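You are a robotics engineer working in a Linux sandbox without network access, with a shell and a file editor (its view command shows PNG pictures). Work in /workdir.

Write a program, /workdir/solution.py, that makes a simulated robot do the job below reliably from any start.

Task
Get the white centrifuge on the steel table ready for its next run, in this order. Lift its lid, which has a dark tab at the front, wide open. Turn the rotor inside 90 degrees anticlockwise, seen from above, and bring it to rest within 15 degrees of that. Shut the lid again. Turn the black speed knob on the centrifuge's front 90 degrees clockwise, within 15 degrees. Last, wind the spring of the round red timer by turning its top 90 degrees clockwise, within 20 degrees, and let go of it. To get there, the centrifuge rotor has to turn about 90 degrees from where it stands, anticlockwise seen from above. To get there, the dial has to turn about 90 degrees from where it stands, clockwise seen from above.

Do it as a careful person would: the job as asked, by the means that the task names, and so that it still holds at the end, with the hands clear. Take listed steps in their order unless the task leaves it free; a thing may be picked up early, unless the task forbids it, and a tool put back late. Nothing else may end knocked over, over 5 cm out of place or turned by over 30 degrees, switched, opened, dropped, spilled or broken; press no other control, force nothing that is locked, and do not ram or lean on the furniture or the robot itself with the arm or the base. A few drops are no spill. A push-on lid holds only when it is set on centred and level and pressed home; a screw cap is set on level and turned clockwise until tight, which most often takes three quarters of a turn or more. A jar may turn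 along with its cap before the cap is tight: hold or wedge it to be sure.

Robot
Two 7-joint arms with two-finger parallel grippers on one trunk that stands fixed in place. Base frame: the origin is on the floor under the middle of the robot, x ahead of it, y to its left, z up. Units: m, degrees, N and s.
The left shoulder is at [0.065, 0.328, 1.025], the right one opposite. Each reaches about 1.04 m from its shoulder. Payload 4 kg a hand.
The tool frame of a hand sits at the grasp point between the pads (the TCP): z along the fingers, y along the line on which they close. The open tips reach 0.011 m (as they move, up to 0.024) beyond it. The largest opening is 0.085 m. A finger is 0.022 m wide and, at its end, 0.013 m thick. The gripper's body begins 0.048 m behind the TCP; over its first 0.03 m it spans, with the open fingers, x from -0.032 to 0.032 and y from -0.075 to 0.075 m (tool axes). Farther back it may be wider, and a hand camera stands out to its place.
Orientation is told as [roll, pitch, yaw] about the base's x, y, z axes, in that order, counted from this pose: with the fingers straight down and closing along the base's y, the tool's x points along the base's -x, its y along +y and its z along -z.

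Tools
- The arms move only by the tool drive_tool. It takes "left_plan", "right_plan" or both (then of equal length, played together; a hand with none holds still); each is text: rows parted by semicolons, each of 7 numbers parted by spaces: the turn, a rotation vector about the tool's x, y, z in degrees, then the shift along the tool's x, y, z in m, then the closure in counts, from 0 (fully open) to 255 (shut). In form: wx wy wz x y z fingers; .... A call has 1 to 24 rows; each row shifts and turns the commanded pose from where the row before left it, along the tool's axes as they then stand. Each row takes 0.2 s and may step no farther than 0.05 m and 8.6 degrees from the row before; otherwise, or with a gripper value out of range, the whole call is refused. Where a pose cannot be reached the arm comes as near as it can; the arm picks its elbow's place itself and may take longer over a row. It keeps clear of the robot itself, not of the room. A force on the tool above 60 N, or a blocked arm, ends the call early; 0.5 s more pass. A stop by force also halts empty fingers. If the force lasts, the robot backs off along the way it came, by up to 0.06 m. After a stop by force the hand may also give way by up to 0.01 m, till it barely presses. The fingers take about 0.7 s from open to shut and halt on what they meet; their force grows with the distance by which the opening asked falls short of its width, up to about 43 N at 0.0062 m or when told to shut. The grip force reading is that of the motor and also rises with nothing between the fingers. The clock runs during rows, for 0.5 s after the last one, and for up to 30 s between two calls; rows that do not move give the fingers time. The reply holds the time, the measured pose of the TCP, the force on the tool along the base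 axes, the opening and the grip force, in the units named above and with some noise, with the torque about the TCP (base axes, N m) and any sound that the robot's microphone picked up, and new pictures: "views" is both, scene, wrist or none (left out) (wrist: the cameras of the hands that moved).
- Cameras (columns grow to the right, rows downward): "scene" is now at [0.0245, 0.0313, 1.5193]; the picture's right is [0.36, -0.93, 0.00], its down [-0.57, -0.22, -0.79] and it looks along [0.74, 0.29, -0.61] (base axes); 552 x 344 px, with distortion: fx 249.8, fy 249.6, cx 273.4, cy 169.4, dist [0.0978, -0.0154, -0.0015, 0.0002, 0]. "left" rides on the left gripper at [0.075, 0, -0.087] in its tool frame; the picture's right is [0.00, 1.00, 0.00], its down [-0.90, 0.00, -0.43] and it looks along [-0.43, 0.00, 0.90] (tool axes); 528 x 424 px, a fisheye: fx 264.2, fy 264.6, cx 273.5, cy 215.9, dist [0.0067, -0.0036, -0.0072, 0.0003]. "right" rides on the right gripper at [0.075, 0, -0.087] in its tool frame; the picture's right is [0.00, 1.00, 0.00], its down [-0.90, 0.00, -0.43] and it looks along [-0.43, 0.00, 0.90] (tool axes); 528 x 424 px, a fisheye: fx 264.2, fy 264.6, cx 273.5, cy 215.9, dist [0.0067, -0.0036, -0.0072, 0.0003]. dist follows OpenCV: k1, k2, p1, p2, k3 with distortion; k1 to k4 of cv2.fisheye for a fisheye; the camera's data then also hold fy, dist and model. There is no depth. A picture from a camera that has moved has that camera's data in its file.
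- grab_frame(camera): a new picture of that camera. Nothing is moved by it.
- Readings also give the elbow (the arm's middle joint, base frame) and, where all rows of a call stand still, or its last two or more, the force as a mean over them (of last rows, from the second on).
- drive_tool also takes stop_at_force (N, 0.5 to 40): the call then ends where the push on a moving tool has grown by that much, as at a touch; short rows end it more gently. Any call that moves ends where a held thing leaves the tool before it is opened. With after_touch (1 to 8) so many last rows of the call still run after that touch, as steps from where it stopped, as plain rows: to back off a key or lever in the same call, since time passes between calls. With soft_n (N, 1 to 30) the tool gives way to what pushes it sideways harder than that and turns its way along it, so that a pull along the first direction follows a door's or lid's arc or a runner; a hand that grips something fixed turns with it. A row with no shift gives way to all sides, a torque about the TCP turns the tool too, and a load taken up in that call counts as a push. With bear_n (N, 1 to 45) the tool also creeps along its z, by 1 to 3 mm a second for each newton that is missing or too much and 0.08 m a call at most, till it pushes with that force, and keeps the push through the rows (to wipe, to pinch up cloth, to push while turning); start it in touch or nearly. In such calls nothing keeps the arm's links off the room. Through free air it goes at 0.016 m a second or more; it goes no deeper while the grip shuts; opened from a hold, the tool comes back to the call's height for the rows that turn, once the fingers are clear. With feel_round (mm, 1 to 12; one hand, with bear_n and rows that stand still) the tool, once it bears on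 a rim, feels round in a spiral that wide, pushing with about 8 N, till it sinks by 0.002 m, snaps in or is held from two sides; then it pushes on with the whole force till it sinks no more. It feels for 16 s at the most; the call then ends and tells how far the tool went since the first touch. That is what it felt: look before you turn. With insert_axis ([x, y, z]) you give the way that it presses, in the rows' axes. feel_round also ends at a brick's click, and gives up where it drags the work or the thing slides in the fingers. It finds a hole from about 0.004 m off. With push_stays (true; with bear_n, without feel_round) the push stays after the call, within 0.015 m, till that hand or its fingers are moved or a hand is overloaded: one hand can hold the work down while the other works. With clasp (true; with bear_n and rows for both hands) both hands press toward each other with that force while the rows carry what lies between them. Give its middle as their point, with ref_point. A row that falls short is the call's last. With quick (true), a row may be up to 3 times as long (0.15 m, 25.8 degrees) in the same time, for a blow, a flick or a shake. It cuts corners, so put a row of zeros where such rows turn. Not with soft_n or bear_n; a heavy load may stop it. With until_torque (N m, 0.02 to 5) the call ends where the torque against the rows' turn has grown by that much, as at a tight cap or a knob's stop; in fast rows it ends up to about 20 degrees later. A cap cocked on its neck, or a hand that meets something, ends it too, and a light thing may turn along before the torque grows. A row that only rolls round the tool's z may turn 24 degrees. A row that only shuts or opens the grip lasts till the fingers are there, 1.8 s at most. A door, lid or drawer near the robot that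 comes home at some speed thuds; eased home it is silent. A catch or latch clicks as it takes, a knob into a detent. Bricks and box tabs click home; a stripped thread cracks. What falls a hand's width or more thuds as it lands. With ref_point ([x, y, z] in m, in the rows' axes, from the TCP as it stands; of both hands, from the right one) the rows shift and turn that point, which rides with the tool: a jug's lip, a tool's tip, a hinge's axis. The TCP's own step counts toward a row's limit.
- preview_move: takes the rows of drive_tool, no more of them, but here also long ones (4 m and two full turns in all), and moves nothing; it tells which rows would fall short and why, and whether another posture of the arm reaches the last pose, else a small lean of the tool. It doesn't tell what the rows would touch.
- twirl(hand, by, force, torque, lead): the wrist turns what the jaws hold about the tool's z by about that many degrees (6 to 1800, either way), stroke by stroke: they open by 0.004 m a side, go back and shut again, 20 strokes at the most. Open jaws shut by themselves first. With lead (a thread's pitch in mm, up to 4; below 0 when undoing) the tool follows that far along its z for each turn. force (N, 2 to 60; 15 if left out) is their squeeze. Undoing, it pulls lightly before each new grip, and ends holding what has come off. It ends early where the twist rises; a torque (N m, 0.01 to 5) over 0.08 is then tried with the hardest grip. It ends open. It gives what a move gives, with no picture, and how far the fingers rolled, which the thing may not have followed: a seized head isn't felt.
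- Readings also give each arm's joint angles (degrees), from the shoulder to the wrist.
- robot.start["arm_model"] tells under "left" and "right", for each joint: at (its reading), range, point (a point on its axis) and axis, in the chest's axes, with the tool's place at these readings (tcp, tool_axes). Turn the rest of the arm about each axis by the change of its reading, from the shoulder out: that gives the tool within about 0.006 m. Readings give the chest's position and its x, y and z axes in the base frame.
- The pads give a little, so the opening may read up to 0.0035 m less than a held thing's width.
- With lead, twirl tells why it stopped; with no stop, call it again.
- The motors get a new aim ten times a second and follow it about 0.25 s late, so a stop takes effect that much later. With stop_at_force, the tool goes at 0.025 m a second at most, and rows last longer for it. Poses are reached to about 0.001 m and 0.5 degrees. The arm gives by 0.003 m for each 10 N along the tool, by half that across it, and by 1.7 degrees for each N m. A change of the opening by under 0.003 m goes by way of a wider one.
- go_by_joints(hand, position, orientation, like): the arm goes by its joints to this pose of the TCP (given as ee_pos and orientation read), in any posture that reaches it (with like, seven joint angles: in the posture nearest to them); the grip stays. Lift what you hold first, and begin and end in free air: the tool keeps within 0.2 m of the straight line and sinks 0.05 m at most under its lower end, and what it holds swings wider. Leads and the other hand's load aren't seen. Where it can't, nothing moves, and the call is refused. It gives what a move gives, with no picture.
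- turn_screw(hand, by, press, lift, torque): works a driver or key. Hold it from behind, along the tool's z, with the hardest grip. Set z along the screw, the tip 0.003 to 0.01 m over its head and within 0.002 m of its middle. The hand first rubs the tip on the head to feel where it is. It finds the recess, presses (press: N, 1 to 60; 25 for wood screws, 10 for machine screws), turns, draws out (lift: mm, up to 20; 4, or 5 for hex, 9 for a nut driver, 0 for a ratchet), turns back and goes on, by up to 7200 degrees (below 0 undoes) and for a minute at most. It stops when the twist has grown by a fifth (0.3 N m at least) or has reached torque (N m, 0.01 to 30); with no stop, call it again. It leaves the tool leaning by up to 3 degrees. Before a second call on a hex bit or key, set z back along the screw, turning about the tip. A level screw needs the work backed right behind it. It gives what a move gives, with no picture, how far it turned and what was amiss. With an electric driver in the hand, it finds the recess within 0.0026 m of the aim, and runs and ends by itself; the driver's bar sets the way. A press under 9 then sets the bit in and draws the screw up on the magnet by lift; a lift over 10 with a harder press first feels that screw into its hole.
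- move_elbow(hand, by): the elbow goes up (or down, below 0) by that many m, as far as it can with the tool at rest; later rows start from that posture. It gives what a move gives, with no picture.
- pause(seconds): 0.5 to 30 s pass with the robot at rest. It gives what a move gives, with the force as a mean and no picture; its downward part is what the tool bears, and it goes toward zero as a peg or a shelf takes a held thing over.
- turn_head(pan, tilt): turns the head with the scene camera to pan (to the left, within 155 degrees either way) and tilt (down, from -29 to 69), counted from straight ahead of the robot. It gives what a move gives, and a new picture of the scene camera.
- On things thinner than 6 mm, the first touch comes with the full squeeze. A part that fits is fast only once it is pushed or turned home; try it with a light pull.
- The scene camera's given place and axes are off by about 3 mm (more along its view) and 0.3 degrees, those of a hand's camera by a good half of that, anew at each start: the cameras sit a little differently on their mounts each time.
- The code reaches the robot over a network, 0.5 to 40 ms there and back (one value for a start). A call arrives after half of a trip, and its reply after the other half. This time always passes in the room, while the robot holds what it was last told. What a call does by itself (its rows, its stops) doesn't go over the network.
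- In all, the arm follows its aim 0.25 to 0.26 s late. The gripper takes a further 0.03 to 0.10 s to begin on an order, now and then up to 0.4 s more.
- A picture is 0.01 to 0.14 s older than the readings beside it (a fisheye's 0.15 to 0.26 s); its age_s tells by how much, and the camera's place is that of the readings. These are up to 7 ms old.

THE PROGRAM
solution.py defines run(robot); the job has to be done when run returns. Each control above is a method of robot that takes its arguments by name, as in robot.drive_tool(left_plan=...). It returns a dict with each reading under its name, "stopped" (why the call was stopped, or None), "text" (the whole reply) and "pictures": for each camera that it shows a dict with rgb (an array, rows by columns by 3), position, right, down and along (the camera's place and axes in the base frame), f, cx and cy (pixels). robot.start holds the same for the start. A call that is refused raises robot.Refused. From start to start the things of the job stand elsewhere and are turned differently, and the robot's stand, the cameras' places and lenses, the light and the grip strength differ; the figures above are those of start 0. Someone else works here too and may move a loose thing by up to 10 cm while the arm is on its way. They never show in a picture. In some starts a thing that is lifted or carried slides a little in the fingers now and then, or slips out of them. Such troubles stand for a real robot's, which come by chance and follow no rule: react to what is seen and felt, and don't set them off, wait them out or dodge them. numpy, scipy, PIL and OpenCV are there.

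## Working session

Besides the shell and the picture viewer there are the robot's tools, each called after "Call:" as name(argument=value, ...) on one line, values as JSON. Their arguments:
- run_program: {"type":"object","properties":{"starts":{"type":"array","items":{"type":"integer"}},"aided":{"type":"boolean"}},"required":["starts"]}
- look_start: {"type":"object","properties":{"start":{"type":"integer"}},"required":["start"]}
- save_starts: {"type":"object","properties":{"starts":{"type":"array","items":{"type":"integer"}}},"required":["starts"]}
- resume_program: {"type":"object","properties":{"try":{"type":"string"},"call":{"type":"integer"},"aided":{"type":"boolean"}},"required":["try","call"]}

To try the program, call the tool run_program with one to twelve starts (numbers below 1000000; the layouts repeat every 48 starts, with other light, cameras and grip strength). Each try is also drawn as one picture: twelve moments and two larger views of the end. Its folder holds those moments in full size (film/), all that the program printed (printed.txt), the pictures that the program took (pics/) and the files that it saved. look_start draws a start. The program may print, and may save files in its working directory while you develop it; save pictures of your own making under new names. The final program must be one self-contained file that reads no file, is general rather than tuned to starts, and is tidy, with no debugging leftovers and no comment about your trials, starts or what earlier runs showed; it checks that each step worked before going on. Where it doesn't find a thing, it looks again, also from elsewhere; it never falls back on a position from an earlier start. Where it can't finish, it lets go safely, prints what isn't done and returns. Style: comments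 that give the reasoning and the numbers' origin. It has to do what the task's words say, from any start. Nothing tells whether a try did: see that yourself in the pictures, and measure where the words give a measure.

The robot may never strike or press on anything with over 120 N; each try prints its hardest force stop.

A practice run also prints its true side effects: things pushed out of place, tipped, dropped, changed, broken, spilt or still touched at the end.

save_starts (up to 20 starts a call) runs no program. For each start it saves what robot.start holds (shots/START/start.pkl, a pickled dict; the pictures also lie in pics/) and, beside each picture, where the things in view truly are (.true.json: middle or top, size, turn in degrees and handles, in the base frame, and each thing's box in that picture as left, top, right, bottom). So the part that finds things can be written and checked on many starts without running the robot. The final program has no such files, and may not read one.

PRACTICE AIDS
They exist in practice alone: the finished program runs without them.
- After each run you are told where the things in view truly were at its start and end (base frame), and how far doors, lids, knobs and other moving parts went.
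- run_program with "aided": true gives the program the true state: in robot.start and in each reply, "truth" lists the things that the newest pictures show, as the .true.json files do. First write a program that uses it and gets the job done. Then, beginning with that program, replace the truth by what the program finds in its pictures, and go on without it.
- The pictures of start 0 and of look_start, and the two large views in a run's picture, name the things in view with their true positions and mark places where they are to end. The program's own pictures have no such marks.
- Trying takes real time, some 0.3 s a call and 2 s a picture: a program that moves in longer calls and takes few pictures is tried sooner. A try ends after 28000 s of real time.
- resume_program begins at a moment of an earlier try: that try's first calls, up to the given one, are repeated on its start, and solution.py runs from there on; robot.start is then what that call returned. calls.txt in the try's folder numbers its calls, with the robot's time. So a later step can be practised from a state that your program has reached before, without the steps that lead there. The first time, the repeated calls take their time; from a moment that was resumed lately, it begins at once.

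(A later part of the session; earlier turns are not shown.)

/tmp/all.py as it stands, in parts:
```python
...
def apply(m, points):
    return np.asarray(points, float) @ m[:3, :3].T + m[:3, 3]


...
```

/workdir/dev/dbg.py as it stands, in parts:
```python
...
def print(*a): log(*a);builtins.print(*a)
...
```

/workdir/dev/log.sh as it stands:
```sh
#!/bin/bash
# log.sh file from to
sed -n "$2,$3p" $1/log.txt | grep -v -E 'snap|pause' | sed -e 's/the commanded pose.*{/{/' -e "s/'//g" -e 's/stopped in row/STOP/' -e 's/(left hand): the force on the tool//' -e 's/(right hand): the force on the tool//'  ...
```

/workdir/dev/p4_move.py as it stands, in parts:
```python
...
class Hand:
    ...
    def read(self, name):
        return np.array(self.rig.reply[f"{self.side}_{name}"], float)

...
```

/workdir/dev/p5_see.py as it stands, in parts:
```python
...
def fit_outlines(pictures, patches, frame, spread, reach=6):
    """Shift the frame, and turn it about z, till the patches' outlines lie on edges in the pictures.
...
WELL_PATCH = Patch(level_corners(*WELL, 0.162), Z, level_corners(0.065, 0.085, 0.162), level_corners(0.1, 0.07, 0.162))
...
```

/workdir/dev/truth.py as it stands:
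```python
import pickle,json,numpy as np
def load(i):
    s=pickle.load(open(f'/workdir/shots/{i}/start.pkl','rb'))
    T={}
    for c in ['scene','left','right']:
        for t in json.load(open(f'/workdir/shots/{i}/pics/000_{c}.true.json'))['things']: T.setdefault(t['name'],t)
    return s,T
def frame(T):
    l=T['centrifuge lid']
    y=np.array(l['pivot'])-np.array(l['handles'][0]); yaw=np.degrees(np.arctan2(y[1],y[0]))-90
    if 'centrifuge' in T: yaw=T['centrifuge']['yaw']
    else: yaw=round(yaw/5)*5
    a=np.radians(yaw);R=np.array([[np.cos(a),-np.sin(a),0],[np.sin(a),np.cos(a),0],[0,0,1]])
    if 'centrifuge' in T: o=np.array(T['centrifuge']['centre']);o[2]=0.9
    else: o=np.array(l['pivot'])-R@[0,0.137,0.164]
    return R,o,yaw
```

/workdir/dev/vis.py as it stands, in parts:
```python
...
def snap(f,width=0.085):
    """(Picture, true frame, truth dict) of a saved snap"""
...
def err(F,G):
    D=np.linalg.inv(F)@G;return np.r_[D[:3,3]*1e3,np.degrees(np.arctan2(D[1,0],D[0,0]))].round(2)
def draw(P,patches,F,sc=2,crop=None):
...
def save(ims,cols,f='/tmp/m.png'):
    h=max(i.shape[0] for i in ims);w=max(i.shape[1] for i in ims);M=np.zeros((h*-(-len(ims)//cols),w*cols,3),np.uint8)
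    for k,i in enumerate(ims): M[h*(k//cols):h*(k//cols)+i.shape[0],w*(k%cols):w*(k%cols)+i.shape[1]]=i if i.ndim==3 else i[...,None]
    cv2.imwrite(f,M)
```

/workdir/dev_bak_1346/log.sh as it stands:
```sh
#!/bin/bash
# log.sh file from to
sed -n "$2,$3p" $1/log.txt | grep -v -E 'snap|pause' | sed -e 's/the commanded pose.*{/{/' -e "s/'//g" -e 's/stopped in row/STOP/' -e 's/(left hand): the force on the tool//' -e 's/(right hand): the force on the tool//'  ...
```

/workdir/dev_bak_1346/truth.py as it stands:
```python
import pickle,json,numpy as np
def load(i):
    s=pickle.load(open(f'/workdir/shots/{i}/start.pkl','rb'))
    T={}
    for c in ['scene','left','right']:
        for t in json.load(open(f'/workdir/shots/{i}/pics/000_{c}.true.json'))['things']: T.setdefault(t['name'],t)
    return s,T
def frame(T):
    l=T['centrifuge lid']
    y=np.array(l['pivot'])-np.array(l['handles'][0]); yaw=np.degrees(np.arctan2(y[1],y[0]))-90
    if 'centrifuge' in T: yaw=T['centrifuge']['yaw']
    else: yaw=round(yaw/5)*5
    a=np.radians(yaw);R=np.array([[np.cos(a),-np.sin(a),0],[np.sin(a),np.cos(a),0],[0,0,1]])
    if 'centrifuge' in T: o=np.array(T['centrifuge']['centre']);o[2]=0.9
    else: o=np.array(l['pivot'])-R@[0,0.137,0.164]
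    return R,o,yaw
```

Call:
run_program(starts=[73,53,56,61,63,65,66,68,69,71,74,76])

```text
start 73: the program ran to its end; ended at 258 s after 163 calls; force stops 0; side effects: none; picture: runs/032_start73/film.png
truly, at the start (base frame, m): centrifuge lid middle [0.549, -0.4, 1.076], turned to -0.0 degrees (shut 0.0, open 100.0); centrifuge speed knob middle [0.401, -0.43, 0.932], turned to 0.0 degrees (shut 0.0, open 270.0); dial middle [0.513, -0.666, 0.948], turned to 0.0 degrees (shut 0.0, open 355.0); lab timer middle [0.513, -0.666, 0.917], turned -81.0 degrees
truly, at the end (base frame, m): centrifuge lid middle [0.549, -0.4, 1.076], turned to -0.0 degrees (shut 0.0, open 100.0); centrifuge speed knob middle [0.401, -0.43, 0.932], turned to 90.0 degrees (shut 0.0, open 270.0); dial middle [0.516, -0.673, 0.948], turned to 90.3 degrees (shut 0.0, open 355.0); centrifuge power button middle [0.407, -0.484, 0.926], slid to -0.0 (shut 0.0, open 0.002); lab timer middle [0.516, -0.673, 0.917], turned -83.0 degrees
truly, parts that move: centrifuge lid turns from 0 (shut) to 100 (open) degrees: -0 at the start, -0 to 100 on the way, -0 at the end; centrifuge speed knob turns from 0 (shut) to 270 (open) degrees: 0 at the start, 0 to 90.1 on the way, 90 at the end; dial turns from 0 (shut) to 355 (open) degrees: 0 at the start, 0 to 92.3 on the way, 90.3 at the end; centrifuge rotor turns from 0 (shut) to 180 (open) degrees: -0 at the start, -0.3 to 95.6 on the way, 95.6 at the end; centrifuge power button slides from 0 (shut) to 2 (open) mm: -0 at the start, -0 to -0 on the way, -0 at the end; lab balance tare button slides from 0 (shut) to 2 (open) mm: -0 at the start, -0 to -0 on the way, -0 at the end; lab balance side door slides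 from 0 (shut) to 108 (open) mm: 0 at the start, 0 to 0 on the way, 0 at the end; stirrer plate heat dial turns from 270 (shut) to 0 (open) degrees: 270 at the start, 270 to 270 on the way, 270 at the end
Done: rotor 92 degrees anticlockwise, speed knob 89 and timer 93 degrees clockwise, lid shut.

start 53: the program ran to its end; ended at 255 s after 160 calls; force stops 0; side effects: none; picture: runs/032_start53/film.png
truly, at the start (base frame, m): centrifuge lid middle [0.707, 0.07, 1.076], turned to -0.0 degrees (shut 0.0, open 100.0); centrifuge speed knob middle [0.623, -0.056, 0.932], turned to 0.0 degrees (shut 0.0, open 270.0); dial middle [0.854, -0.253, 0.948], turned to 0.0 degrees (shut 0.0, open 355.0)
truly, at the end (base frame, m): centrifuge lid middle [0.707, 0.07, 1.076], turned to -0.0 degrees (shut 0.0, open 100.0); centrifuge speed knob middle [0.623, -0.056, 0.932], turned to 90.0 degrees (shut 0.0, open 270.0); dial middle [0.86, -0.256, 0.948], turned to 84.1 degrees (shut 0.0, open 355.0); centrifuge power button middle [0.665, -0.09, 0.926], slid to -0.0 (shut 0.0, open 0.002)
truly, parts that move: centrifuge lid turns from 0 (shut) to 100 (open) degrees: -0 at the start, -0 to 100 on the way, -0 at the end; centrifuge speed knob turns from 0 (shut) to 270 (open) degrees: 0 at the start, 0 to 90 on the way, 90 at the end; dial turns from 0 (shut) to 355 (open) degrees: 0 at the start, 0 to 85.8 on the way, 84.1 at the end; centrifuge power button slides from 0 (shut) to 2 (open) mm: -0 at the start, -0 to -0 on the way, -0 at the end; centrifuge rotor turns from 0 (shut) to 180 (open) degrees: 0 at the start, 0 to 96.1 on the way, 96.1 at the end; lab balance side door slides from 0 (shut) to 108 (open) mm: 0 at the start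, 0 to 0 on the way, 0 at the end; lab balance tare button slides from 0 (shut) to 2 (open) mm: -0 at the start, -0 to -0 on the way, -0 at the end
Done: rotor 92 degrees anticlockwise, speed knob 90 and timer 93 degrees clockwise, lid shut.

start 56: the program ran to its end; ended at 260 s after 162 calls; force stops 0; side effects: none; picture: runs/032_start56/film.png
truly, at the start (base frame, m): centrifuge lid middle [0.742, 0.176, 1.076], turned to -0.0 degrees (shut 0.0, open 100.0); centrifuge speed knob middle [0.658, 0.05, 0.932], turned to 0.0 degrees (shut 0.0, open 270.0); dial middle [0.787, -0.08, 0.948], turned to 0.0 degrees (shut 0.0, open 355.0); centrifuge middle [0.744, 0.178, 0.98], turned -45.0 degrees
truly, at the end (base frame, m): centrifuge lid middle [0.742, 0.176, 1.076], turned to -0.0 degrees (shut 0.0, open 100.0); centrifuge speed knob middle [0.658, 0.05, 0.932], turned to 90.6 degrees (shut 0.0, open 270.0); dial middle [0.791, -0.081, 0.948], turned to 90.1 degrees (shut 0.0, open 355.0)
truly, parts that move: centrifuge lid turns from 0 (shut) to 100 (open) degrees: -0 at the start, -0 to 100 on the way, -0 at the end; centrifuge speed knob turns from 0 (shut) to 270 (open) degrees: 0 at the start, 0 to 90.9 on the way, 90.6 at the end; dial turns from 0 (shut) to 355 (open) degrees: 0 at the start, 0 to 91.7 on the way, 90.1 at the end; centrifuge power button slides from 0 (shut) to 2 (open) mm: -0 at the start, -0 to -0 on the way, -0 at the end; centrifuge rotor turns from 0 (shut) to 180 (open) degrees: 0 at the start, 0 to 89.8 on the way, 89.8 at the end; lab balance tare button slides from 0 (shut) to 2 (open) mm: -0 at the start, -0 to -0 on the way, -0 at the end
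Done: rotor 90 degrees anticlockwise, speed knob 89 and timer 94 degrees clockwise, lid shut.

start 61: the program ran to its end; ended at 256 s after 158 calls; force stops 0; side effects: none; picture: runs/032_start61/film.png
truly, at the start (base frame, m): centrifuge lid middle [0.742, 0.176, 1.076], turned to -0.0 degrees (shut 0.0, open 100.0); centrifuge speed knob middle [0.658, 0.05, 0.932], turned to 0.0 degrees (shut 0.0, open 270.0); dial middle [0.787, -0.148, 0.948], turned to 0.0 degrees (shut 0.0, open 355.0); centrifuge middle [0.744, 0.178, 0.98], turned -45.0 degrees
truly, at the end (base frame, m): centrifuge lid middle [0.742, 0.176, 1.076], turned to -0.0 degrees (shut 0.0, open 100.0); centrifuge speed knob middle [0.658, 0.05, 0.932], turned to 89.5 degrees (shut 0.0, open 270.0); dial middle [0.792, -0.15, 0.948], turned to 85.6 degrees (shut 0.0, open 355.0)
truly, parts that move: centrifuge lid turns from 0 (shut) to 100 (open) degrees: -0 at the start, -0 to 100 on the way, -0 at the end; centrifuge speed knob turns from 0 (shut) to 270 (open) degrees: 0 at the start, 0 to 89.5 on the way, 89.5 at the end; dial turns from 0 (shut) to 355 (open) degrees: 0 at the start, 0 to 87 on the way, 85.6 at the end; centrifuge power button slides from 0 (shut) to 2 (open) mm: -0 at the start, -0 to -0 on the way, -0 at the end; centrifuge rotor turns from 0 (shut) to 180 (open) degrees: -0 at the start, -0 to 90.3 on the way, 90.3 at the end; lab balance tare button slides from 0 (shut) to 2 (open) mm: -0 at the start, -0 to -0 on the way, -0 at the end
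Done: rotor 90 degrees anticlockwise, speed knob 90 and timer 94 degrees clockwise, lid shut.

start 63: the program ran to its end; ended at 295 s after 197 calls; force stops 0; side effects: none; picture: runs/032_start63/film.png
truly, at the start (base frame, m): centrifuge lid middle [0.707, 0.141, 1.076], turned to -0.0 degrees (shut 0.0, open 100.0); centrifuge speed knob middle [0.623, 0.015, 0.932], turned to 0.0 degrees (shut 0.0, open 270.0); dial middle [0.799, -0.222, 0.948], turned to 0.0 degrees (shut 0.0, open 355.0); centrifuge middle [0.709, 0.143, 0.98], turned -45.0 degrees
truly, at the end (base frame, m): centrifuge lid middle [0.707, 0.141, 1.076], turned to -0.0 degrees (shut 0.0, open 100.0); centrifuge speed knob middle [0.623, 0.015, 0.932], turned to 89.6 degrees (shut 0.0, open 270.0); dial middle [0.799, -0.228, 0.948], turned to 88.3 degrees (shut 0.0, open 355.0)
truly, parts that move: centrifuge lid turns from 0 (shut) to 100 (open) degrees: -0 at the start, -0 to 100 on the way, -0 at the end; centrifuge speed knob turns from 0 (shut) to 270 (open) degrees: 0 at the start, 0 to 89.6 on the way, 89.6 at the end; dial turns from 0 (shut) to 355 (open) degrees: 0 at the start, 0 to 89.9 on the way, 88.3 at the end; centrifuge power button slides from 0 (shut) to 2 (open) mm: -0 at the start, -0 to -0 on the way, -0 at the end; centrifuge rotor turns from 0 (shut) to 180 (open) degrees: 0 at the start, 0 to 97.8 on the way, 97.8 at the end; lab balance tare button slides from 0 (shut) to 2 (open) mm: -0 at the start, -0 to -0 on the way, -0 at the end; lab balance side door slides from 0 (shut) to 108 (open) mm: 0 at the start, 0 to 0 on the way, 0 at the end
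While turning the rotor: the fingers missed the rotor
Done: rotor 91 degrees anticlockwise, speed knob 89 and timer 95 degrees clockwise, lid shut.

start 65: the program ran to its end; ended at 245 s after 159 calls; force stops 0; side effects: none; picture: runs/032_start65/film.png
truly, at the start (base frame, m): centrifuge lid middle [0.649, 0.15, 1.076], turned to -0.0 degrees (shut 0.0, open 100.0); centrifuge speed knob middle [0.501, 0.12, 0.932], turned to 0.0 degrees (shut 0.0, open 270.0); dial middle [0.666, -0.096, 0.948], turned to 0.0 degrees (shut 0.0, open 355.0); lab balance tare button middle [0.551, -0.46, 0.961], slid to -0.0 (shut 0.0, open 0.002); bottle cap middle [0.45, -0.62, 1.069], turned -90.0 degrees; balance pan middle [0.671, -0.4, 0.993], turned -90.0 degrees; waste bottle middle [0.45, -0.62, 0.988], turned -90.0 degrees; lab balance side door middle [0.67, -0.501, 1.092], slid to 0.0 (shut 0.0, open 0.108); centrifuge power button middle [0.507, 0.066, 0.926], slid to -0.0 (shut 0.0, open 0.002); centrifuge middle [0.652, 0.15, 0.98], turned -90.0 degrees; lab timer middle [0.666, -0.096, 0.917], turned 29.0 degrees
truly, at the end (base frame, m): centrifuge lid middle [0.649, 0.15, 1.076], turned to -0.0 degrees (shut 0.0, open 100.0); centrifuge speed knob middle [0.501, 0.12, 0.932], turned to 90.2 degrees (shut 0.0, open 270.0); dial middle [0.667, -0.1, 0.948], turned to 88.8 degrees (shut 0.0, open 355.0); bottle cap middle [0.45, -0.62, 1.069], turned -90.0 degrees; waste bottle middle [0.45, -0.62, 0.988], turned -90.0 degrees; centrifuge power button middle [0.507, 0.066, 0.926], slid to -0.0 (shut 0.0, open 0.002); centrifuge middle [0.652, 0.15, 0.98], turned -90.0 degrees; stirrer plate heat dial middle [0.513, -0.755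, 0.95], turned to 270.0 degrees (shut 270.0, open 0.0)
truly, parts that move: centrifuge lid turns from 0 (shut) to 100 (open) degrees: -0 at the start, -0 to 100 on the way, -0 at the end; centrifuge speed knob turns from 0 (shut) to 270 (open) degrees: 0 at the start, 0 to 90.2 on the way, 90.2 at the end; dial turns from 0 (shut) to 355 (open) degrees: 0 at the start, 0 to 91.2 on the way, 88.8 at the end; lab balance tare button slides from 0 (shut) to 2 (open) mm: -0 at the start, -0 to -0 on the way, -0 at the end; lab balance side door slides from 0 (shut) to 108 (open) mm: 0 at the start, 0 to 0 on the way, 0 at the end; centrifuge power button slides from 0 (shut) to 2 (open) mm: -0 at the start, -0 to -0 on the way, -0 at the end; centrifuge rotor turns from 0 (shut) to 180 (open) degrees: -0 at the start, -0 to 89.5 on the way, 89.5 at the end; stirrer plate heat dial turns from 270 (shut) to 0 (open) degrees: 270 at the start, 270 to 270 on the way, 270 at the end
Done: rotor 90 degrees anticlockwise, speed knob 90 and timer 94 degrees clockwise, lid shut.

start 66: the program ran to its end; ended at 265 s after 167 calls; force stops 0; side effects: none; picture: runs/032_start66/film.png
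truly, at the start (base frame, m): centrifuge lid middle [0.671, 0.106, 1.076], turned to -0.0 degrees (shut 0.0, open 100.0); centrifuge speed knob middle [0.587, -0.021, 0.932], turned to 0.0 degrees (shut 0.0, open 270.0); dial middle [0.853, -0.255, 0.948], turned to 0.0 degrees (shut 0.0, open 355.0); centrifuge middle [0.673, 0.107, 0.98], turned -45.0 degrees
truly, at the end (base frame, m): centrifuge lid middle [0.671, 0.106, 1.076], turned to -0.0 degrees (shut 0.0, open 100.0); centrifuge speed knob middle [0.587, -0.021, 0.932], turned to 90.4 degrees (shut 0.0, open 270.0); dial middle [0.856, -0.261, 0.948], turned to 91.6 degrees (shut 0.0, open 355.0); centrifuge power button middle [0.63, -0.055, 0.926], slid to -0.0 (shut 0.0, open 0.002)
truly, parts that move: centrifuge lid turns from 0 (shut) to 100 (open) degrees: -0 at the start, -0 to 100 on the way, -0 at the end; centrifuge speed knob turns from 0 (shut) to 270 (open) degrees: 0 at the start, 0 to 90.4 on the way, 90.4 at the end; dial turns from 0 (shut) to 355 (open) degrees: 0 at the start, 0 to 92.9 on the way, 91.6 at the end; centrifuge rotor turns from 0 (shut) to 180 (open) degrees: 0 at the start, 0 to 99.4 on the way, 99.4 at the end; centrifuge power button slides from 0 (shut) to 2 (open) mm: -0 at the start, -0 to -0 on the way, -0 at the end; lab balance tare button slides from 0 (shut) to 2 (open) mm: -0 at the start, -0 to -0 on the way, -0 at the end; lab balance side door slides from 0 (shut) to 108 (open) mm: 0 at the start, 0 to 0 on the way, 0 at the end
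Done: rotor 90 degrees anticlockwise, speed knob 91 and timer 93 degrees clockwise, lid shut.

start 68: the program ran to its end; ended at 250 s after 157 calls; force stops 0; side effects: none; picture: runs/032_start68/film.png
truly, at the start (base frame, m): centrifuge lid middle [0.636, 0.212, 1.076], turned to -0.0 degrees (shut 0.0, open 100.0); centrifuge speed knob middle [0.552, 0.085, 0.932], turned to 0.0 degrees (shut 0.0, open 270.0); dial middle [0.69, -0.154, 0.948], turned to 0.0 degrees (shut 0.0, open 355.0); centrifuge middle [0.638, 0.214, 0.98], turned -45.0 degrees; centrifuge power button middle [0.594, 0.051, 0.926], slid to -0.0 (shut 0.0, open 0.002); lab timer middle [0.69, -0.154, 0.917], turned -20.0 degrees
truly, at the end (base frame, m): centrifuge lid middle [0.636, 0.212, 1.076], turned to -0.0 degrees (shut 0.0, open 100.0); centrifuge speed knob middle [0.552, 0.085, 0.932], turned to 89.4 degrees (shut 0.0, open 270.0); dial middle [0.693, -0.153, 0.948], turned to 84.8 degrees (shut 0.0, open 355.0); centrifuge middle [0.638, 0.214, 0.98], turned -45.0 degrees
truly, parts that move: centrifuge lid turns from 0 (shut) to 100 (open) degrees: -0 at the start, -0 to 100 on the way, -0 at the end; centrifuge speed knob turns from 0 (shut) to 270 (open) degrees: 0 at the start, 0 to 89.4 on the way, 89.4 at the end; dial turns from 0 (shut) to 355 (open) degrees: 0 at the start, 0 to 86.6 on the way, 84.8 at the end; centrifuge power button slides from 0 (shut) to 2 (open) mm: -0 at the start, -0 to -0 on the way, -0 at the end; lab balance side door slides from 0 (shut) to 108 (open) mm: 0 at the start, 0 to 0 on the way, 0 at the end; centrifuge rotor turns from 0 (shut) to 180 (open) degrees: -0 at the start, -0 to 90.1 on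 the way, 90.1 at the end
Done: rotor 91 degrees anticlockwise, speed knob 89 and timer 94 degrees clockwise, lid shut.

start 69: the program ran to its end; ended at 261 s after 162 calls; force stops 0; side effects: none; picture: runs/032_start69/film.png
truly, at the start (base frame, m): centrifuge lid middle [0.707, 0.141, 1.076], turned to -0.0 degrees (shut 0.0, open 100.0); centrifuge speed knob middle [0.623, 0.015, 0.932], turned to 0.0 degrees (shut 0.0, open 270.0); dial middle [0.883, -0.245, 0.948], turned to 0.0 degrees (shut 0.0, open 355.0); centrifuge middle [0.709, 0.143, 0.98], turned -45.0 degrees
truly, at the end (base frame, m): centrifuge lid middle [0.707, 0.141, 1.076], turned to -0.0 degrees (shut 0.0, open 100.0); centrifuge speed knob middle [0.623, 0.015, 0.932], turned to 89.9 degrees (shut 0.0, open 270.0); dial middle [0.886, -0.25, 0.948], turned to 88.6 degrees (shut 0.0, open 355.0)
truly, parts that move: centrifuge lid turns from 0 (shut) to 100 (open) degrees: -0 at the start, -0 to 100 on the way, -0 at the end; centrifuge speed knob turns from 0 (shut) to 270 (open) degrees: 0 at the start, 0 to 89.9 on the way, 89.9 at the end; dial turns from 0 (shut) to 355 (open) degrees: 0 at the start, 0 to 90.2 on the way, 88.6 at the end; centrifuge power button slides from 0 (shut) to 2 (open) mm: -0 at the start, -0 to -0 on the way, -0 at the end; centrifuge rotor turns from 0 (shut) to 180 (open) degrees: 0 at the start, 0 to 93.2 on the way, 93.2 at the end; lab balance side door slides from 0 (shut) to 108 (open) mm: 0 at the start, 0 to 0 on the way, 0 at the end; lab balance tare button slides from 0 (shut) to 2 (open) mm: -0 at the start, -0 to -0 on the way, -0 at the end
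Done: rotor 91 degrees anticlockwise, speed knob 91 and timer 93 degrees clockwise, lid shut.

start 71: the program ran to its end; ended at 255 s after 161 calls; force stops 0; side effects: none; picture: runs/032_start71/film.png
truly, at the start (base frame, m): centrifuge lid middle [0.636, 0.141, 1.076], turned to -0.0 degrees (shut 0.0, open 100.0); centrifuge speed knob middle [0.552, 0.015, 0.932], turned to 0.0 degrees (shut 0.0, open 270.0); dial middle [0.821, -0.142, 0.948], turned to 0.0 degrees (shut 0.0, open 355.0); centrifuge middle [0.638, 0.143, 0.98], turned -45.0 degrees; centrifuge power button middle [0.594, -0.019, 0.926], slid to -0.0 (shut 0.0, open 0.002); centrifuge plug middle [0.805, 0.451, 1.1], turned -45.0 degrees; centrifuge cord middle [0.775, 0.385, 0.943]
truly, at the end (base frame, m): centrifuge lid middle [0.636, 0.141, 1.076], turned to -0.0 degrees (shut 0.0, open 100.0); centrifuge speed knob middle [0.552, 0.015, 0.932], turned to 89.9 degrees (shut 0.0, open 270.0); dial middle [0.822, -0.141, 0.948], turned to 90.0 degrees (shut 0.0, open 355.0); centrifuge power button middle [0.594, -0.019, 0.926], slid to -0.0 (shut 0.0, open 0.002)
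truly, parts that move: centrifuge lid turns from 0 (shut) to 100 (open) degrees: -0 at the start, -0 to 100 on the way, -0 at the end; centrifuge speed knob turns from 0 (shut) to 270 (open) degrees: 0 at the start, 0 to 89.9 on the way, 89.9 at the end; dial turns from 0 (shut) to 355 (open) degrees: 0 at the start, 0 to 91.6 on the way, 90 at the end; centrifuge power button slides from 0 (shut) to 2 (open) mm: -0 at the start, -0 to -0 on the way, -0 at the end; lab balance side door slides from 0 (shut) to 108 (open) mm: 0 at the start, 0 to 0 on the way, 0 at the end; centrifuge rotor turns from 0 (shut) to 180 (open) degrees: 0 at the start, 0 to 89.7 on the way, 89.7 at the end; lab balance tare button slides from 0 (shut) to 2 (open) mm: -0 at the start, -0 to -0 on the way, -0 at the end
Done: rotor 90 degrees anticlockwise, speed knob 90 and timer 93 degrees clockwise, lid shut.

start 74: the program ran to its end; ended at 254 s after 161 calls; force stops 0; side effects: none; picture: runs/032_start74/film.png
truly, at the start (base frame, m): centrifuge lid middle [0.707, 0.07, 1.076], turned to -0.0 degrees (shut 0.0, open 100.0); centrifuge speed knob middle [0.623, -0.056, 0.932], turned to 0.0 degrees (shut 0.0, open 270.0); dial middle [0.686, -0.226, 0.948], turned to 0.0 degrees (shut 0.0, open 355.0); lab timer middle [0.686, -0.226, 0.917], turned -3.0 degrees
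truly, at the end (base frame, m): centrifuge lid middle [0.707, 0.07, 1.076], turned to -0.0 degrees (shut 0.0, open 100.0); centrifuge speed knob middle [0.623, -0.056, 0.932], turned to 89.6 degrees (shut 0.0, open 270.0); dial middle [0.69, -0.23, 0.948], turned to 89.6 degrees (shut 0.0, open 355.0); lab timer middle [0.69, -0.23, 0.917], turned -5.0 degrees; centrifuge power button middle [0.665, -0.09, 0.926], slid to -0.0 (shut 0.0, open 0.002)
truly, parts that move: centrifuge lid turns from 0 (shut) to 100 (open) degrees: -0 at the start, -0 to 100 on the way, -0 at the end; centrifuge speed knob turns from 0 (shut) to 270 (open) degrees: 0 at the start, 0 to 89.6 on the way, 89.6 at the end; dial turns from 0 (shut) to 355 (open) degrees: 0 at the start, 0 to 91.5 on the way, 89.6 at the end; centrifuge power button slides from 0 (shut) to 2 (open) mm: -0 at the start, -0 to -0 on the way, -0 at the end; centrifuge rotor turns from 0 (shut) to 180 (open) degrees: -0 at the start, -0 to 90.4 on the way, 90.4 at the end; lab balance tare button slides from 0 (shut) to 2 (open) mm: -0 at the start, -0 to -0 on the way, -0 at the end
Done: rotor 90 degrees anticlockwise, speed knob 90 and timer 94 degrees clockwise, lid shut.

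start 76: the program ran to its end; ended at 268 s after 172 calls; force stops 0; side effects: none; picture: runs/032_start76/film.png
truly, at the start (base frame, m): centrifuge lid middle [0.742, 0.176, 1.076], turned to -0.0 degrees (shut 0.0, open 100.0); centrifuge speed knob middle [0.658, 0.05, 0.932], turned to 0.0 degrees (shut 0.0, open 270.0); dial middle [0.769, -0.153, 0.948], turned to 0.0 degrees (shut 0.0, open 355.0); centrifuge middle [0.744, 0.178, 0.98], turned -45.0 degrees
truly, at the end (base frame, m): centrifuge lid middle [0.742, 0.176, 1.076], turned to -0.0 degrees (shut 0.0, open 100.0); centrifuge speed knob middle [0.658, 0.05, 0.932], turned to 89.3 degrees (shut 0.0, open 270.0); dial middle [0.772, -0.156, 0.948], turned to 90.4 degrees (shut 0.0, open 355.0); centrifuge middle [0.744, 0.178, 0.98], turned -45.0 degrees
truly, parts that move: centrifuge lid turns from 0 (shut) to 100 (open) degrees: -0 at the start, -0 to 100 on the way, -0 at the end; centrifuge speed knob turns from 0 (shut) to 270 (open) degrees: 0 at the start, 0 to 89.3 on the way, 89.3 at the end; dial turns from 0 (shut) to 355 (open) degrees: 0 at the start, 0 to 92.2 on the way, 90.4 at the end; centrifuge power button slides from 0 (shut) to 2 (open) mm: -0 at the start, -0 to -0 on the way, -0 at the end; centrifuge rotor turns from 0 (shut) to 180 (open) degrees: -0 at the start, -0 to 91.3 on the way, 91.3 at the end; lab balance tare button slides from 0 (shut) to 2 (open) mm: -0 at the start, -0 to -0 on the way, -0 at the end
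Done: rotor 90 degrees anticlockwise, speed knob 89 and timer 93 degrees clockwise, lid shut.
```

```bash
cd /workdir/dev; python3 sum.py 032; grep -h follow ../runs/032_*/log.txt; for s in 66 63; do echo == $s; a=$(grep -n 'PLAN the rotor' ../runs/032_start$s/log.txt | head -1 | cut -d: -f1); b=$(grep -n "PLAN the lid's edge" ../runs/032_start$s/log.txt | head -1| cut -d: -f1); ./log.sh ../runs/032_start$s $a $b 150 | grep -v ' go '; done
```

```text
53  1N tabR 3N rotorL(22,180,-1) 7N 30/30,30/32,29/34 edgeL 4N knobR(47,0,-1) 6N 30/32,29/29,30/30 timerR(45,200,1) 11N 31/31,31/32,31/30
56  1N tabL 2N rotorL(22,180,1) 3N 30/31,30/30,30/29 edgeL 2N knobL(47,8,-1) 4N 30/32,29/28,30/28 timerR(45,220,1) 11N 31/31,32/32,31/31
61  1N tabL 2N rotorL(22,180,1) 4N 30/32,30/31,28/28 edgeL 3N knobL(47,8,-1) 7N 30/32,29/29,30/29 timerR(45,180,1) 11N 31/31,31/31,32/32
63
     1N tabL 3N rotorL(22,180,1) 7N 30/34,29/32,28/30 view of the tableL 2N edgeL 2N knobL(47,8,-1) 5N 30/31,30/30,29/28 timerR(38,160,1) 11N 31/31,31/32?,32/33
    FOLLOW [-7.9  0.4  3.5] 0.02 0.007
    While turning the rotor: the fingers missed the rotor
    FOLLOW [ 5.8 -5.3  1.4] 0.13 0.007
65  1N tabL 1N rotorL(12,260,-1) 3N 30/30,30/30,30/30 edgeL 3N knobL(53,-16,-1) 3N 30/31,30/30,30/29 timerL(38,180,1) 11N 31/32,31/32,31/31
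66  1N tabR 2N rotorL(22,180,-1) 4N 30/33,29/30,28/33? edgeL 2N knobL(53,16,-1) 8N 30/32,29/28,30/32 timerR(38,160,1) 11N 31/31,32/31,18/17,21/20
68
     1N tabR 1N rotorL(12,180,-1) 4N 30/30,30/30,30/31 edgeL 2N knobL(47,0,-1) 4N 30/31,30/29,30/29 timerL(38,160,1) 10N 31/31,32/31,31/31
    dq16
69  1N tabL 2N rotorL(22,180,1) 7N 30/33,29/30,29/31 edgeL 3N knobR(47,-8,-1) 4N 30/32,29/29,30/32 timerR(38,180,1) 11N 31/33,31/29,32/31
71
     1N tabR 2N rotorL(12,180,-1) 6N 30/30,30/31,29/29 edgeL 2N knobR(53,8,-1) 4N 30/30,30/30,30/30 timerR(45,220,1) 10N 31/31,31/31,31/31
    dq12
73
     1N tabR 2N rotorR(0,340,-1) 6N 30/30,30/29,30/35 edgeL 2N knobR(62,-24,-1) 6N 30/30,30/28,31/28 timerR(45,180,1) 11N 31/33,31/32,31/32
    dq13
    dq22
74  1N tabR 2N rotorL(22,180,-1) 4N 30/30,30/30,30/30 edgeL 2N knobR(47,-8,-1) 4N 30/33,29/28,30/29 timerR(45,200,1) 10N 31/33,31/31,31/31
76  1N tabL 2N rotorL(22,180,1) 3N 30/33,29/30,29/29 edgeL 2N knobL(47,8,-1) 7N 30/31,30/30,30/28 timerL(45,160,1) 11N 32/31,32/31,17/16,20/18
follow [-5.8 -7.8  2.2] 0.28 0.03
follow [-0.9  2.2  2.9] -0.36 0.03
follow [ 0.4 -1.2 -0.2] -0.24 0.03
follow [-1.1 -0.5 -2.2] 0.14 0.03
follow [ 2.9 -4.8  3.6] -0.64 0.03
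follow [-4.9  1.5  0.1] -0.52 0.03
follow [ -0.4 -10.3   2.5] -0.23 0.03
follow [6.1 5.8 1.5] -0.12 0.03
follow [ 2.9 -0.9 -1.1] -0.38 0.03
follow [-1.9 -0.9 -2.2] -0.62 0.03
follow [-0.6  0.  -1.2] -0.44 0.03
follow [ 2.4  0.7 -4.3] 0.24 0.03
follow [-0.5 -2.2  0.8] -0.45 0.03
follow [-1.9 -0.4 -1.8] 0.26 0.03
follow [-4.  -4.1 -4.3] -0.21 0.03
follow [-0.8  0.9  6.9] 0.41 0.03
follow [ 4.4 -4.8  2.9] -0.57 0.03
follow [-11.2  -3.2   3.7] 0.27 0.03
follow [1.9 0.7 2.7] 0.01 0.03
follow [-4.9 -3.7 -2.1] -0.05 0.03
follow [-2.   7.5 -1.9] -0.14 0.03
follow [ 2.6 -0.7  0. ] 1.32 0.03
follow [-1.8 -4.9  1.9] -0.32 0.03
follow [ 0.8  1.8 -0. ] -0.73 0.03
== 66
PLAN the rotor left (22, 180, -1) 136 options 0.5s cost 0.4
#33 dr l t59 [-35.   -0.  223.2] F [-0.6  0.6 -0.2] M [-0.01  0.02 -0.01] w45.3 g0 [41, 36, 60, 60, -49, 86, 53]  
#36 dr l t61 [-19.8   5.2 185.8] F [ 1.   1.  -0.1] M [0.   0.01 0.01] w45.3 g0 [34, 40, 53, 57, -51, 87, 68]  
#37 dr l t64 [ -4.    0.6 146.9] F [ 0.4  0.6 -0.1] M [-0.01 -0.04  0.02] w45.3 g0 [36, 42, 53, 60, -53, 83, 70]  
#38 dr l t65 [ -4.4   1.7 148.1] F [-1.3  0.3  0.8] M [0.   0.01 0.  ] w23.5 g37 [35, 42, 53, 60, -53, 83, 69]  
#39 dr l t68 [ -4.6  -1.7 149. ] F [-2.  -1.6  0.4] M [-0.02  0.04 -0.01] w23.1 g35 [48, 41, 64, 69, -51, 73, 41]  
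#40 dr l t69 [ -4.1  -0.7 147.8] F [ 0.3 -0.1 -0.1] M [-0.01  0.    0.01] w44.9 g0 [48, 41, 64, 69, -51, 73, 41]  
#41 dr l t70 [-19.6  -5.2 185.5] F [-0.3 -0.4 -0.6] M [0.02 0.02 0.05] w44.9 g0 [49, 38, 66, 67, -49, 77, 39]  
#42 dr l t71 [-35.3  -0.8 223. ] F [ 0.6 -0.1 -1. ] M [ 0.01 -0.01  0.  ] w44.9 g0 [40, 36, 60, 59, -48, 86, 53]  
TURN rolled 30.1 -> 31.5; best 33 0.84, far -0.02
#45 dr l t73 [-18.2   5.8 186.3] F [1.4 0.8 1. ] M [-0.01  0.01 -0.01] w44.9 g0 [34, 41, 55, 56, -53, 88, 68]  
#46 dr l t75 [ -5.2   2.6 148.5] F [0.2 0.5 0.1] M [-0.01 -0.01  0.02] w44.9 g0 [35, 42, 54, 60, -54, 83, 69]  
#47 dr l t77 [ -5.3   2.2 149.6] F [ 2.3 -1.5  1. ] M [ 0.04 -0.07 -0.02] w22.6 g31 [35, 42, 53, 60, -54, 84, 69]  
#48 dr l t80 [ -5.5  -1.7 150.2] F [-2.3 -2.2  0. ] M [ 0.02  0.04 -0.02] w21.9 g24 [48, 42, 64, 68, -50, 74, 40]  
#49 dr l t81 [ -5.1  -0.8 150.1] F [0.2 0.2 0.2] M [-0.01  0.01  0.01] w44.7 g0 [48, 41, 64, 68, -50, 74, 41]  
#50 dr l t82 [-19.   -2.8 187.7] F [-1.   0.3 -0.2] M [0.01 0.01 0.02] w44.7 g0 [48, 39, 66, 65, -49, 79, 40]  
#51 dr l t83 [-35.7  -1.5 223.3] F [-0.3  0.7 -0.3] M [ 0.04  0.01 -0.01] w44.7 g0 [41, 36, 61, 60, -49, 86, 53]  
TURN rolled 29.4 -> 29.7; best 30 0.83, far -0.03
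#54 dr l t86 [-20.1   3.5 185.9] F [ 0.1 -0.3  0.6] M [-0.01  0.03 -0.01] w44.7 g0 [35, 40, 55, 57, -53, 88, 68]  
#55 dr l t88 [ -5.   -1.1 147. ] F [ 0.8  0.1 -0.9] M [-0.02 -0.02  0.01] w44.7 g0 [36, 42, 54, 61, -54, 83, 70]  
#56 dr l t89 [ -4.6   1.5 148.5] F [0.9 3.8 0.3] M [ 0.08 -0.06  0.  ] w23.6 g40 [36, 42, 54, 60, -53, 83, 69]  
#57 dr l t92 [ -5.8  -1.9 150.7] F [2.2 2.5 3. ] M [ 0.06 -0.09 -0.03] w21.4 g24 [49, 41, 65, 70, -51, 73, 42]  
#58 dr l t94 [ -5.8  -1.9 150.6] F [ 0.1  0.6 -0.5] M [0.02 0.01 0.04] w45.5 g0 [49, 41, 64, 70, -51, 73, 42]  
#59 dr l t94 [-21.2  -6.3 185.1] F [ 0.8 -0.  -0.2] M [0.03 0.01 0.  ] w45.5 g0 [49, 38, 65, 67, -48, 76, 40]  
#60 dr l t96 [-35.   -0.5 223.9] F [-0.3 -0.3  0.9] M [ 0.03  0.01 -0.01] w45.5 g0 [41, 36, 61, 59, -49, 87, 53]  
TURN rolled 28.4 -> 28.4; best 33 0.42, far 0.30
#69 preview every row is in reach
#70 dr l t114 [-195.2  169.5  428. ] F [0.5 0.6 0.1] M [-0.02  0.01 -0.01] w45.5 g0 [3, 8, 37, 92, -86, 60, -91]  
PLAN the lids edge left [array([ 0.93,  0.3 , -0.21]), array([ 0.52,  0.74, -0.42])] 540 options 2.4s cost 0.1
== 63
PLAN the rotor left (22, 180, 1) 136 options 0.4s cost 0.4
#38 dr l t66 [-35.2  -0.1 223. ] F [ 0.6  0.6 -0.4] M [-0.01  0.    0.  ] w45.3 g0 [24, 36, 37, 51, -37, 84, -132]  
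FOLLOW [-7.9  0.4  3.5] 0.02 0.007
#41 dr l t69 [-20.1   4.5 187. ] F [ 0.4 -1.1  0. ] M [0.01 0.01 0.  ] w45.3 g0 [19, 40, 32, 48, -40, 86, -116]  
#42 dr l t71 [ -5.3   1.  148.7] F [-0.2  0.1  0.1] M [-0.03  0.03 -0.02] w45.3 g0 [20, 42, 31, 52, -40, 81, -115]  
#43 dr l t72 [ -5.7   2.7 151.5] F [-0.7  3.1  1.5] M [ 0.03 -0.03  0.07] w17.5 g2 [20, 42, 31, 52, -40, 81, -115]  
#44 dr l t73 [ -5.3   0.7 149.6] F [-1.  -0.6  0. ] M [-0.   -0.03 -0.01] w44.9 g0 [20, 42, 31, 52, -40, 80, -115]  
#45 dr l t74 [-18.5   4.4 186.7] F [ 0.1  0.2 -0.3] M [-0.01  0.02 -0.03] w44.9 g0 [19, 40, 31, 48, -39, 86, -116]  
#46 dr l t75 [-35.    0.9 223.2] F [ 0.8  0.5 -0.3] M [ 0.01  0.08 -0.03] w44.9 g0 [24, 35, 36, 52, -36, 84, -131]  
While turning the rotor: the fingers missed the rotor
#47 turn_head {pan: 6.356560784530314, tilt: 33.06437732435362} 
PLAN park left
PLAN park right
follow [6.1 5.8 1.5] -0.12 0.03
#61 preview every row is in reach
#62 dr l t92 [ -25.2 -235.9  266.4] F [-0.3  0.7 -0.2] M [ 0.01  0.01 -0.01] w44.9 g0 [64, 30, 19, 56, 25, 88, -77]  
PLAN a view of the table left [array([ 0.15,  0.55, -0.82]), array([ 0.15,  0.55, -0.82])] 15 options 0.1s cost 0.0
#63 dr l t93 [ -25.2 -235.9  266.4] F [ 1.  -1.   0.5] M [0.02 0.01 0.  ] w84.7 g0 [64, 30, 19, 56, 25, 88, -77]  
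#69 preview every row is in reach
#70 dr l t101 [-35.4  -0.1 223.4] F [-0.5 -0.8  0.2] M [ 0.01 -0.04 -0.01] w84.7 g0 [22, 34, 32, 52, -34, 83, -132]  
PLAN the rotor left (22, 180, 1) 136 options 0.2s cost 0.4
#71 dr l t102 [-35.4  -0.1 223.4] F [-0.2 -0.1 -0.5] M [-0.03  0.01  0.  ] w45.0 g0 [22, 34, 32, 52, -34, 83, -132]  
#74 dr l t104 [-19.6   5.3 187.3] F [0.2 0.5 1. ] M [ 0.04 -0.03  0.01] w45.0 g0 [16, 40, 26, 48, -36, 85, -117]  
#75 dr l t106 [ -4.3   1.  149.1] F [-0.2  0.5  0.7] M [0.03 0.01 0.02] w45.0 g0 [18, 41, 26, 52, -36, 80, -116]  
#76 dr l t108 [ -4.8   2.9 150.5] F [1.1 2.8 1. ] M [ 0.03 -0.03  0.04] w20.3 g11 [18, 41, 26, 52, -36, 79, -116]  
#77 dr l t111 [ -5.   -3.7 150.7] F [-1.1 -3.5  4. ] M [ 0.02  0.05 -0.03] w19.6 g11 [30, 37, 36, 63, -33, 68, -146]  
#78 dr l t112 [ -5.   -3.8 150.7] F [ 0.1 -0.1  0.2] M [0.   0.01 0.01] w45.6 g0 [30, 37, 36, 63, -33, 68, -146]  
#79 dr l t113 [-20.6  -4.7 186.1] F [ 0.3  0.3 -0.4] M [-0.01  0.04 -0.03] w45.6 g0 [30, 34, 37, 61, -31, 72, -147]  
#80 dr l t114 [-34.9  -1.1 223.8] F [-0.1 -0.2 -0.1] M [0.01 0.01 0.  ] w45.6 g0 [22, 34, 32, 52, -33, 83, -132]  
TURN rolled 29.5 -> 31.8; best 34 0.71, far -0.08
#83 dr l t116 [-18.2   4.8 186.9] F [-1.2 -0.6  0.1] M [-0.   -0.03 -0.02] w45.6 g0 [17, 40, 26, 48, -36, 85, -118]  
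#84 dr l t118 [ -3.7   0.9 148.3] F [ 0.1 -0.6 -0.4] M [ 0.05 -0.01 -0.01] w45.6 g0 [18, 41, 26, 52, -37, 80, -117]  
#85 dr l t120 [ -3.2   2.6 149.9] F [1.8 2.  1.5] M [ 0.04 -0.06  0.06] w21.0 g14 [18, 42, 26, 52, -36, 80, -117]  
#86 dr l t122 [ -4.   -3.5 151.6] F [-2.4 -4.1  4.8] M [-0.09 -0.02 -0.04] w18.7 g6 [30, 37, 36, 62, -33, 68, -145]  
#87 dr l t124 [ -4.6  -3.6 152.2] F [-1.   0.1  0.1] M [-0.   -0.01 -0.02] w45.3 g0 [30, 37, 36, 63, -33, 68, -145]  
#88 dr l t125 [-19.2  -4.3 187. ] F [-0.7  0.4  0.2] M [-0.02  0.01 -0.01] w45.3 g0 [30, 34, 36, 60, -32, 73, -146]  
#89 dr l t126 [-35.2  -0.5 222.3] F [-1.  -0.6 -0.5] M [ 0.01 -0.03  0.  ] w45.3 g0 [22, 34, 32, 53, -34, 82, -132]  
TURN rolled 28.7 -> 30.3; best 32 0.64, far -0.09
#92 dr l t128 [-19.8   4.6 184.8] F [-0.2 -0.9  0.2] M [-0.01 -0.05 -0.03] w45.3 g0 [17, 40, 27, 49, -36, 84, -118]  
#93 dr l t131 [ -4.9   0.5 148.3] F [0.4 0.4 1. ] M [-0.01  0.02 -0.04] w45.3 g0 [19, 41, 26, 52, -36, 79, -117]  
#94 dr l t132 [ -4.7   2.4 148.5] F [2.5 2.8 0.5] M [ 0.06 -0.06  0.03] w22.2 g14 [19, 41, 26, 53, -36, 78, -117]  
#95 dr l t135 [ -4.6  -3.4 148.9] F [-2.3 -3.8 -0.4] M [ 0.    0.08 -0.04] w21.8 g13 [30, 37, 36, 62, -33, 68, -145]  
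#96 dr l t136 [ -4.4  -2.1 148.2] F [-0.2 -0.9  0.5] M [ 0.02 -0.01 -0.01] w45.1 g0 [30, 37, 36, 63, -33, 67, -145]  
#97 dr l t137 [-19.9  -5.5 186.4] F [ 0.8 -0.4 -0.1] M [-0.   -0.01 -0.02] w45.1 g0 [30, 34, 36, 61, -32, 72, -146]  
#98 dr l t138 [-34.2   0.2 221.5] F [-0.1  0.1  0. ] M [-0.   -0.03  0.  ] w45.1 g0 [22, 34, 32, 52, -34, 82, -132]  
TURN rolled 27.5 -> 28.8; best 30 0.68, far -0.04
#107 preview every row is in reach
#108 dr l t158 [-195.7  169.1  427.7] F [ 0.4  0.1 -0.2] M [0.01 0.01 0.02] w45.1 g0 [0, 16, 42, 84, 90, -69, -92]  
PLAN the lids edge left [array([ 0.93,  0.3 , -0.21]), array([ 0.33,  0.92, -0.21])] 540 options 2.6s cost 0.2
```

```bash
cd /workdir/dev; cat > /tmp/r1.py <<'E'
exec(open('/workdir/dev/vis.py').read())
ims=[]
for d,ns in (('032_start63',(40,73)),('032_start66',(53,62)),('032_start53',None),('032_start73',None)):
    fs=sorted(glob.glob('/workdir/runs/%s/s*.pkl'%d))
    if ns: fs=['/workdir/runs/%s/s%03d.pkl'%(d,n) for n in ns]
    else: fs=[f for f in fs if (lambda P,F,T:P.fisheye and np.linalg.norm(P.place-apply(F,[0,0,.12]))<0.25)(*snap(f))][-1:]
    for f in fs:
        P,F,T=snap(f);G,sh=fit_outlines([P],[WELL_PATCH],P.frame,[0.006,0.006,0.004,0.01],12)
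        print(f[-20:],err(F,P.frame),err(F,G),sh)
        ims.append(draw(P,[WELL_PATCH],G,1))
save(ims,3)
E
python3 /tmp/r1.py
```

```text
032_start63/s040.pkl [-0.38 -0.49 -0.03  0.09] [-8.28 -0.1   3.51  0.12] [0.9565]
032_start63/s073.pkl [-8.28 -0.1  -0.03  0.12] [-8.5  -0.02  3.66  0.11] [0.9551]
032_start66/s053.pkl [-1.96  0.27  0.03  0.14] [ 1.29 -0.18  0.25  0.06] [1.]
032_start66/s062.pkl [-1.96  0.27  0.03  0.14] [ 1.45 -0.04  0.04  0.03] [1.]
032_start53/s062.pkl [-1.31  0.26  0.1  -0.07] [-0.13  1.52  2.71 -0.06] [1.]
032_start73/s058.pkl [-0.22 -0.08  0.06 -0.06] [-2.01 -0.1   1.48 -0.06] [1.]
```

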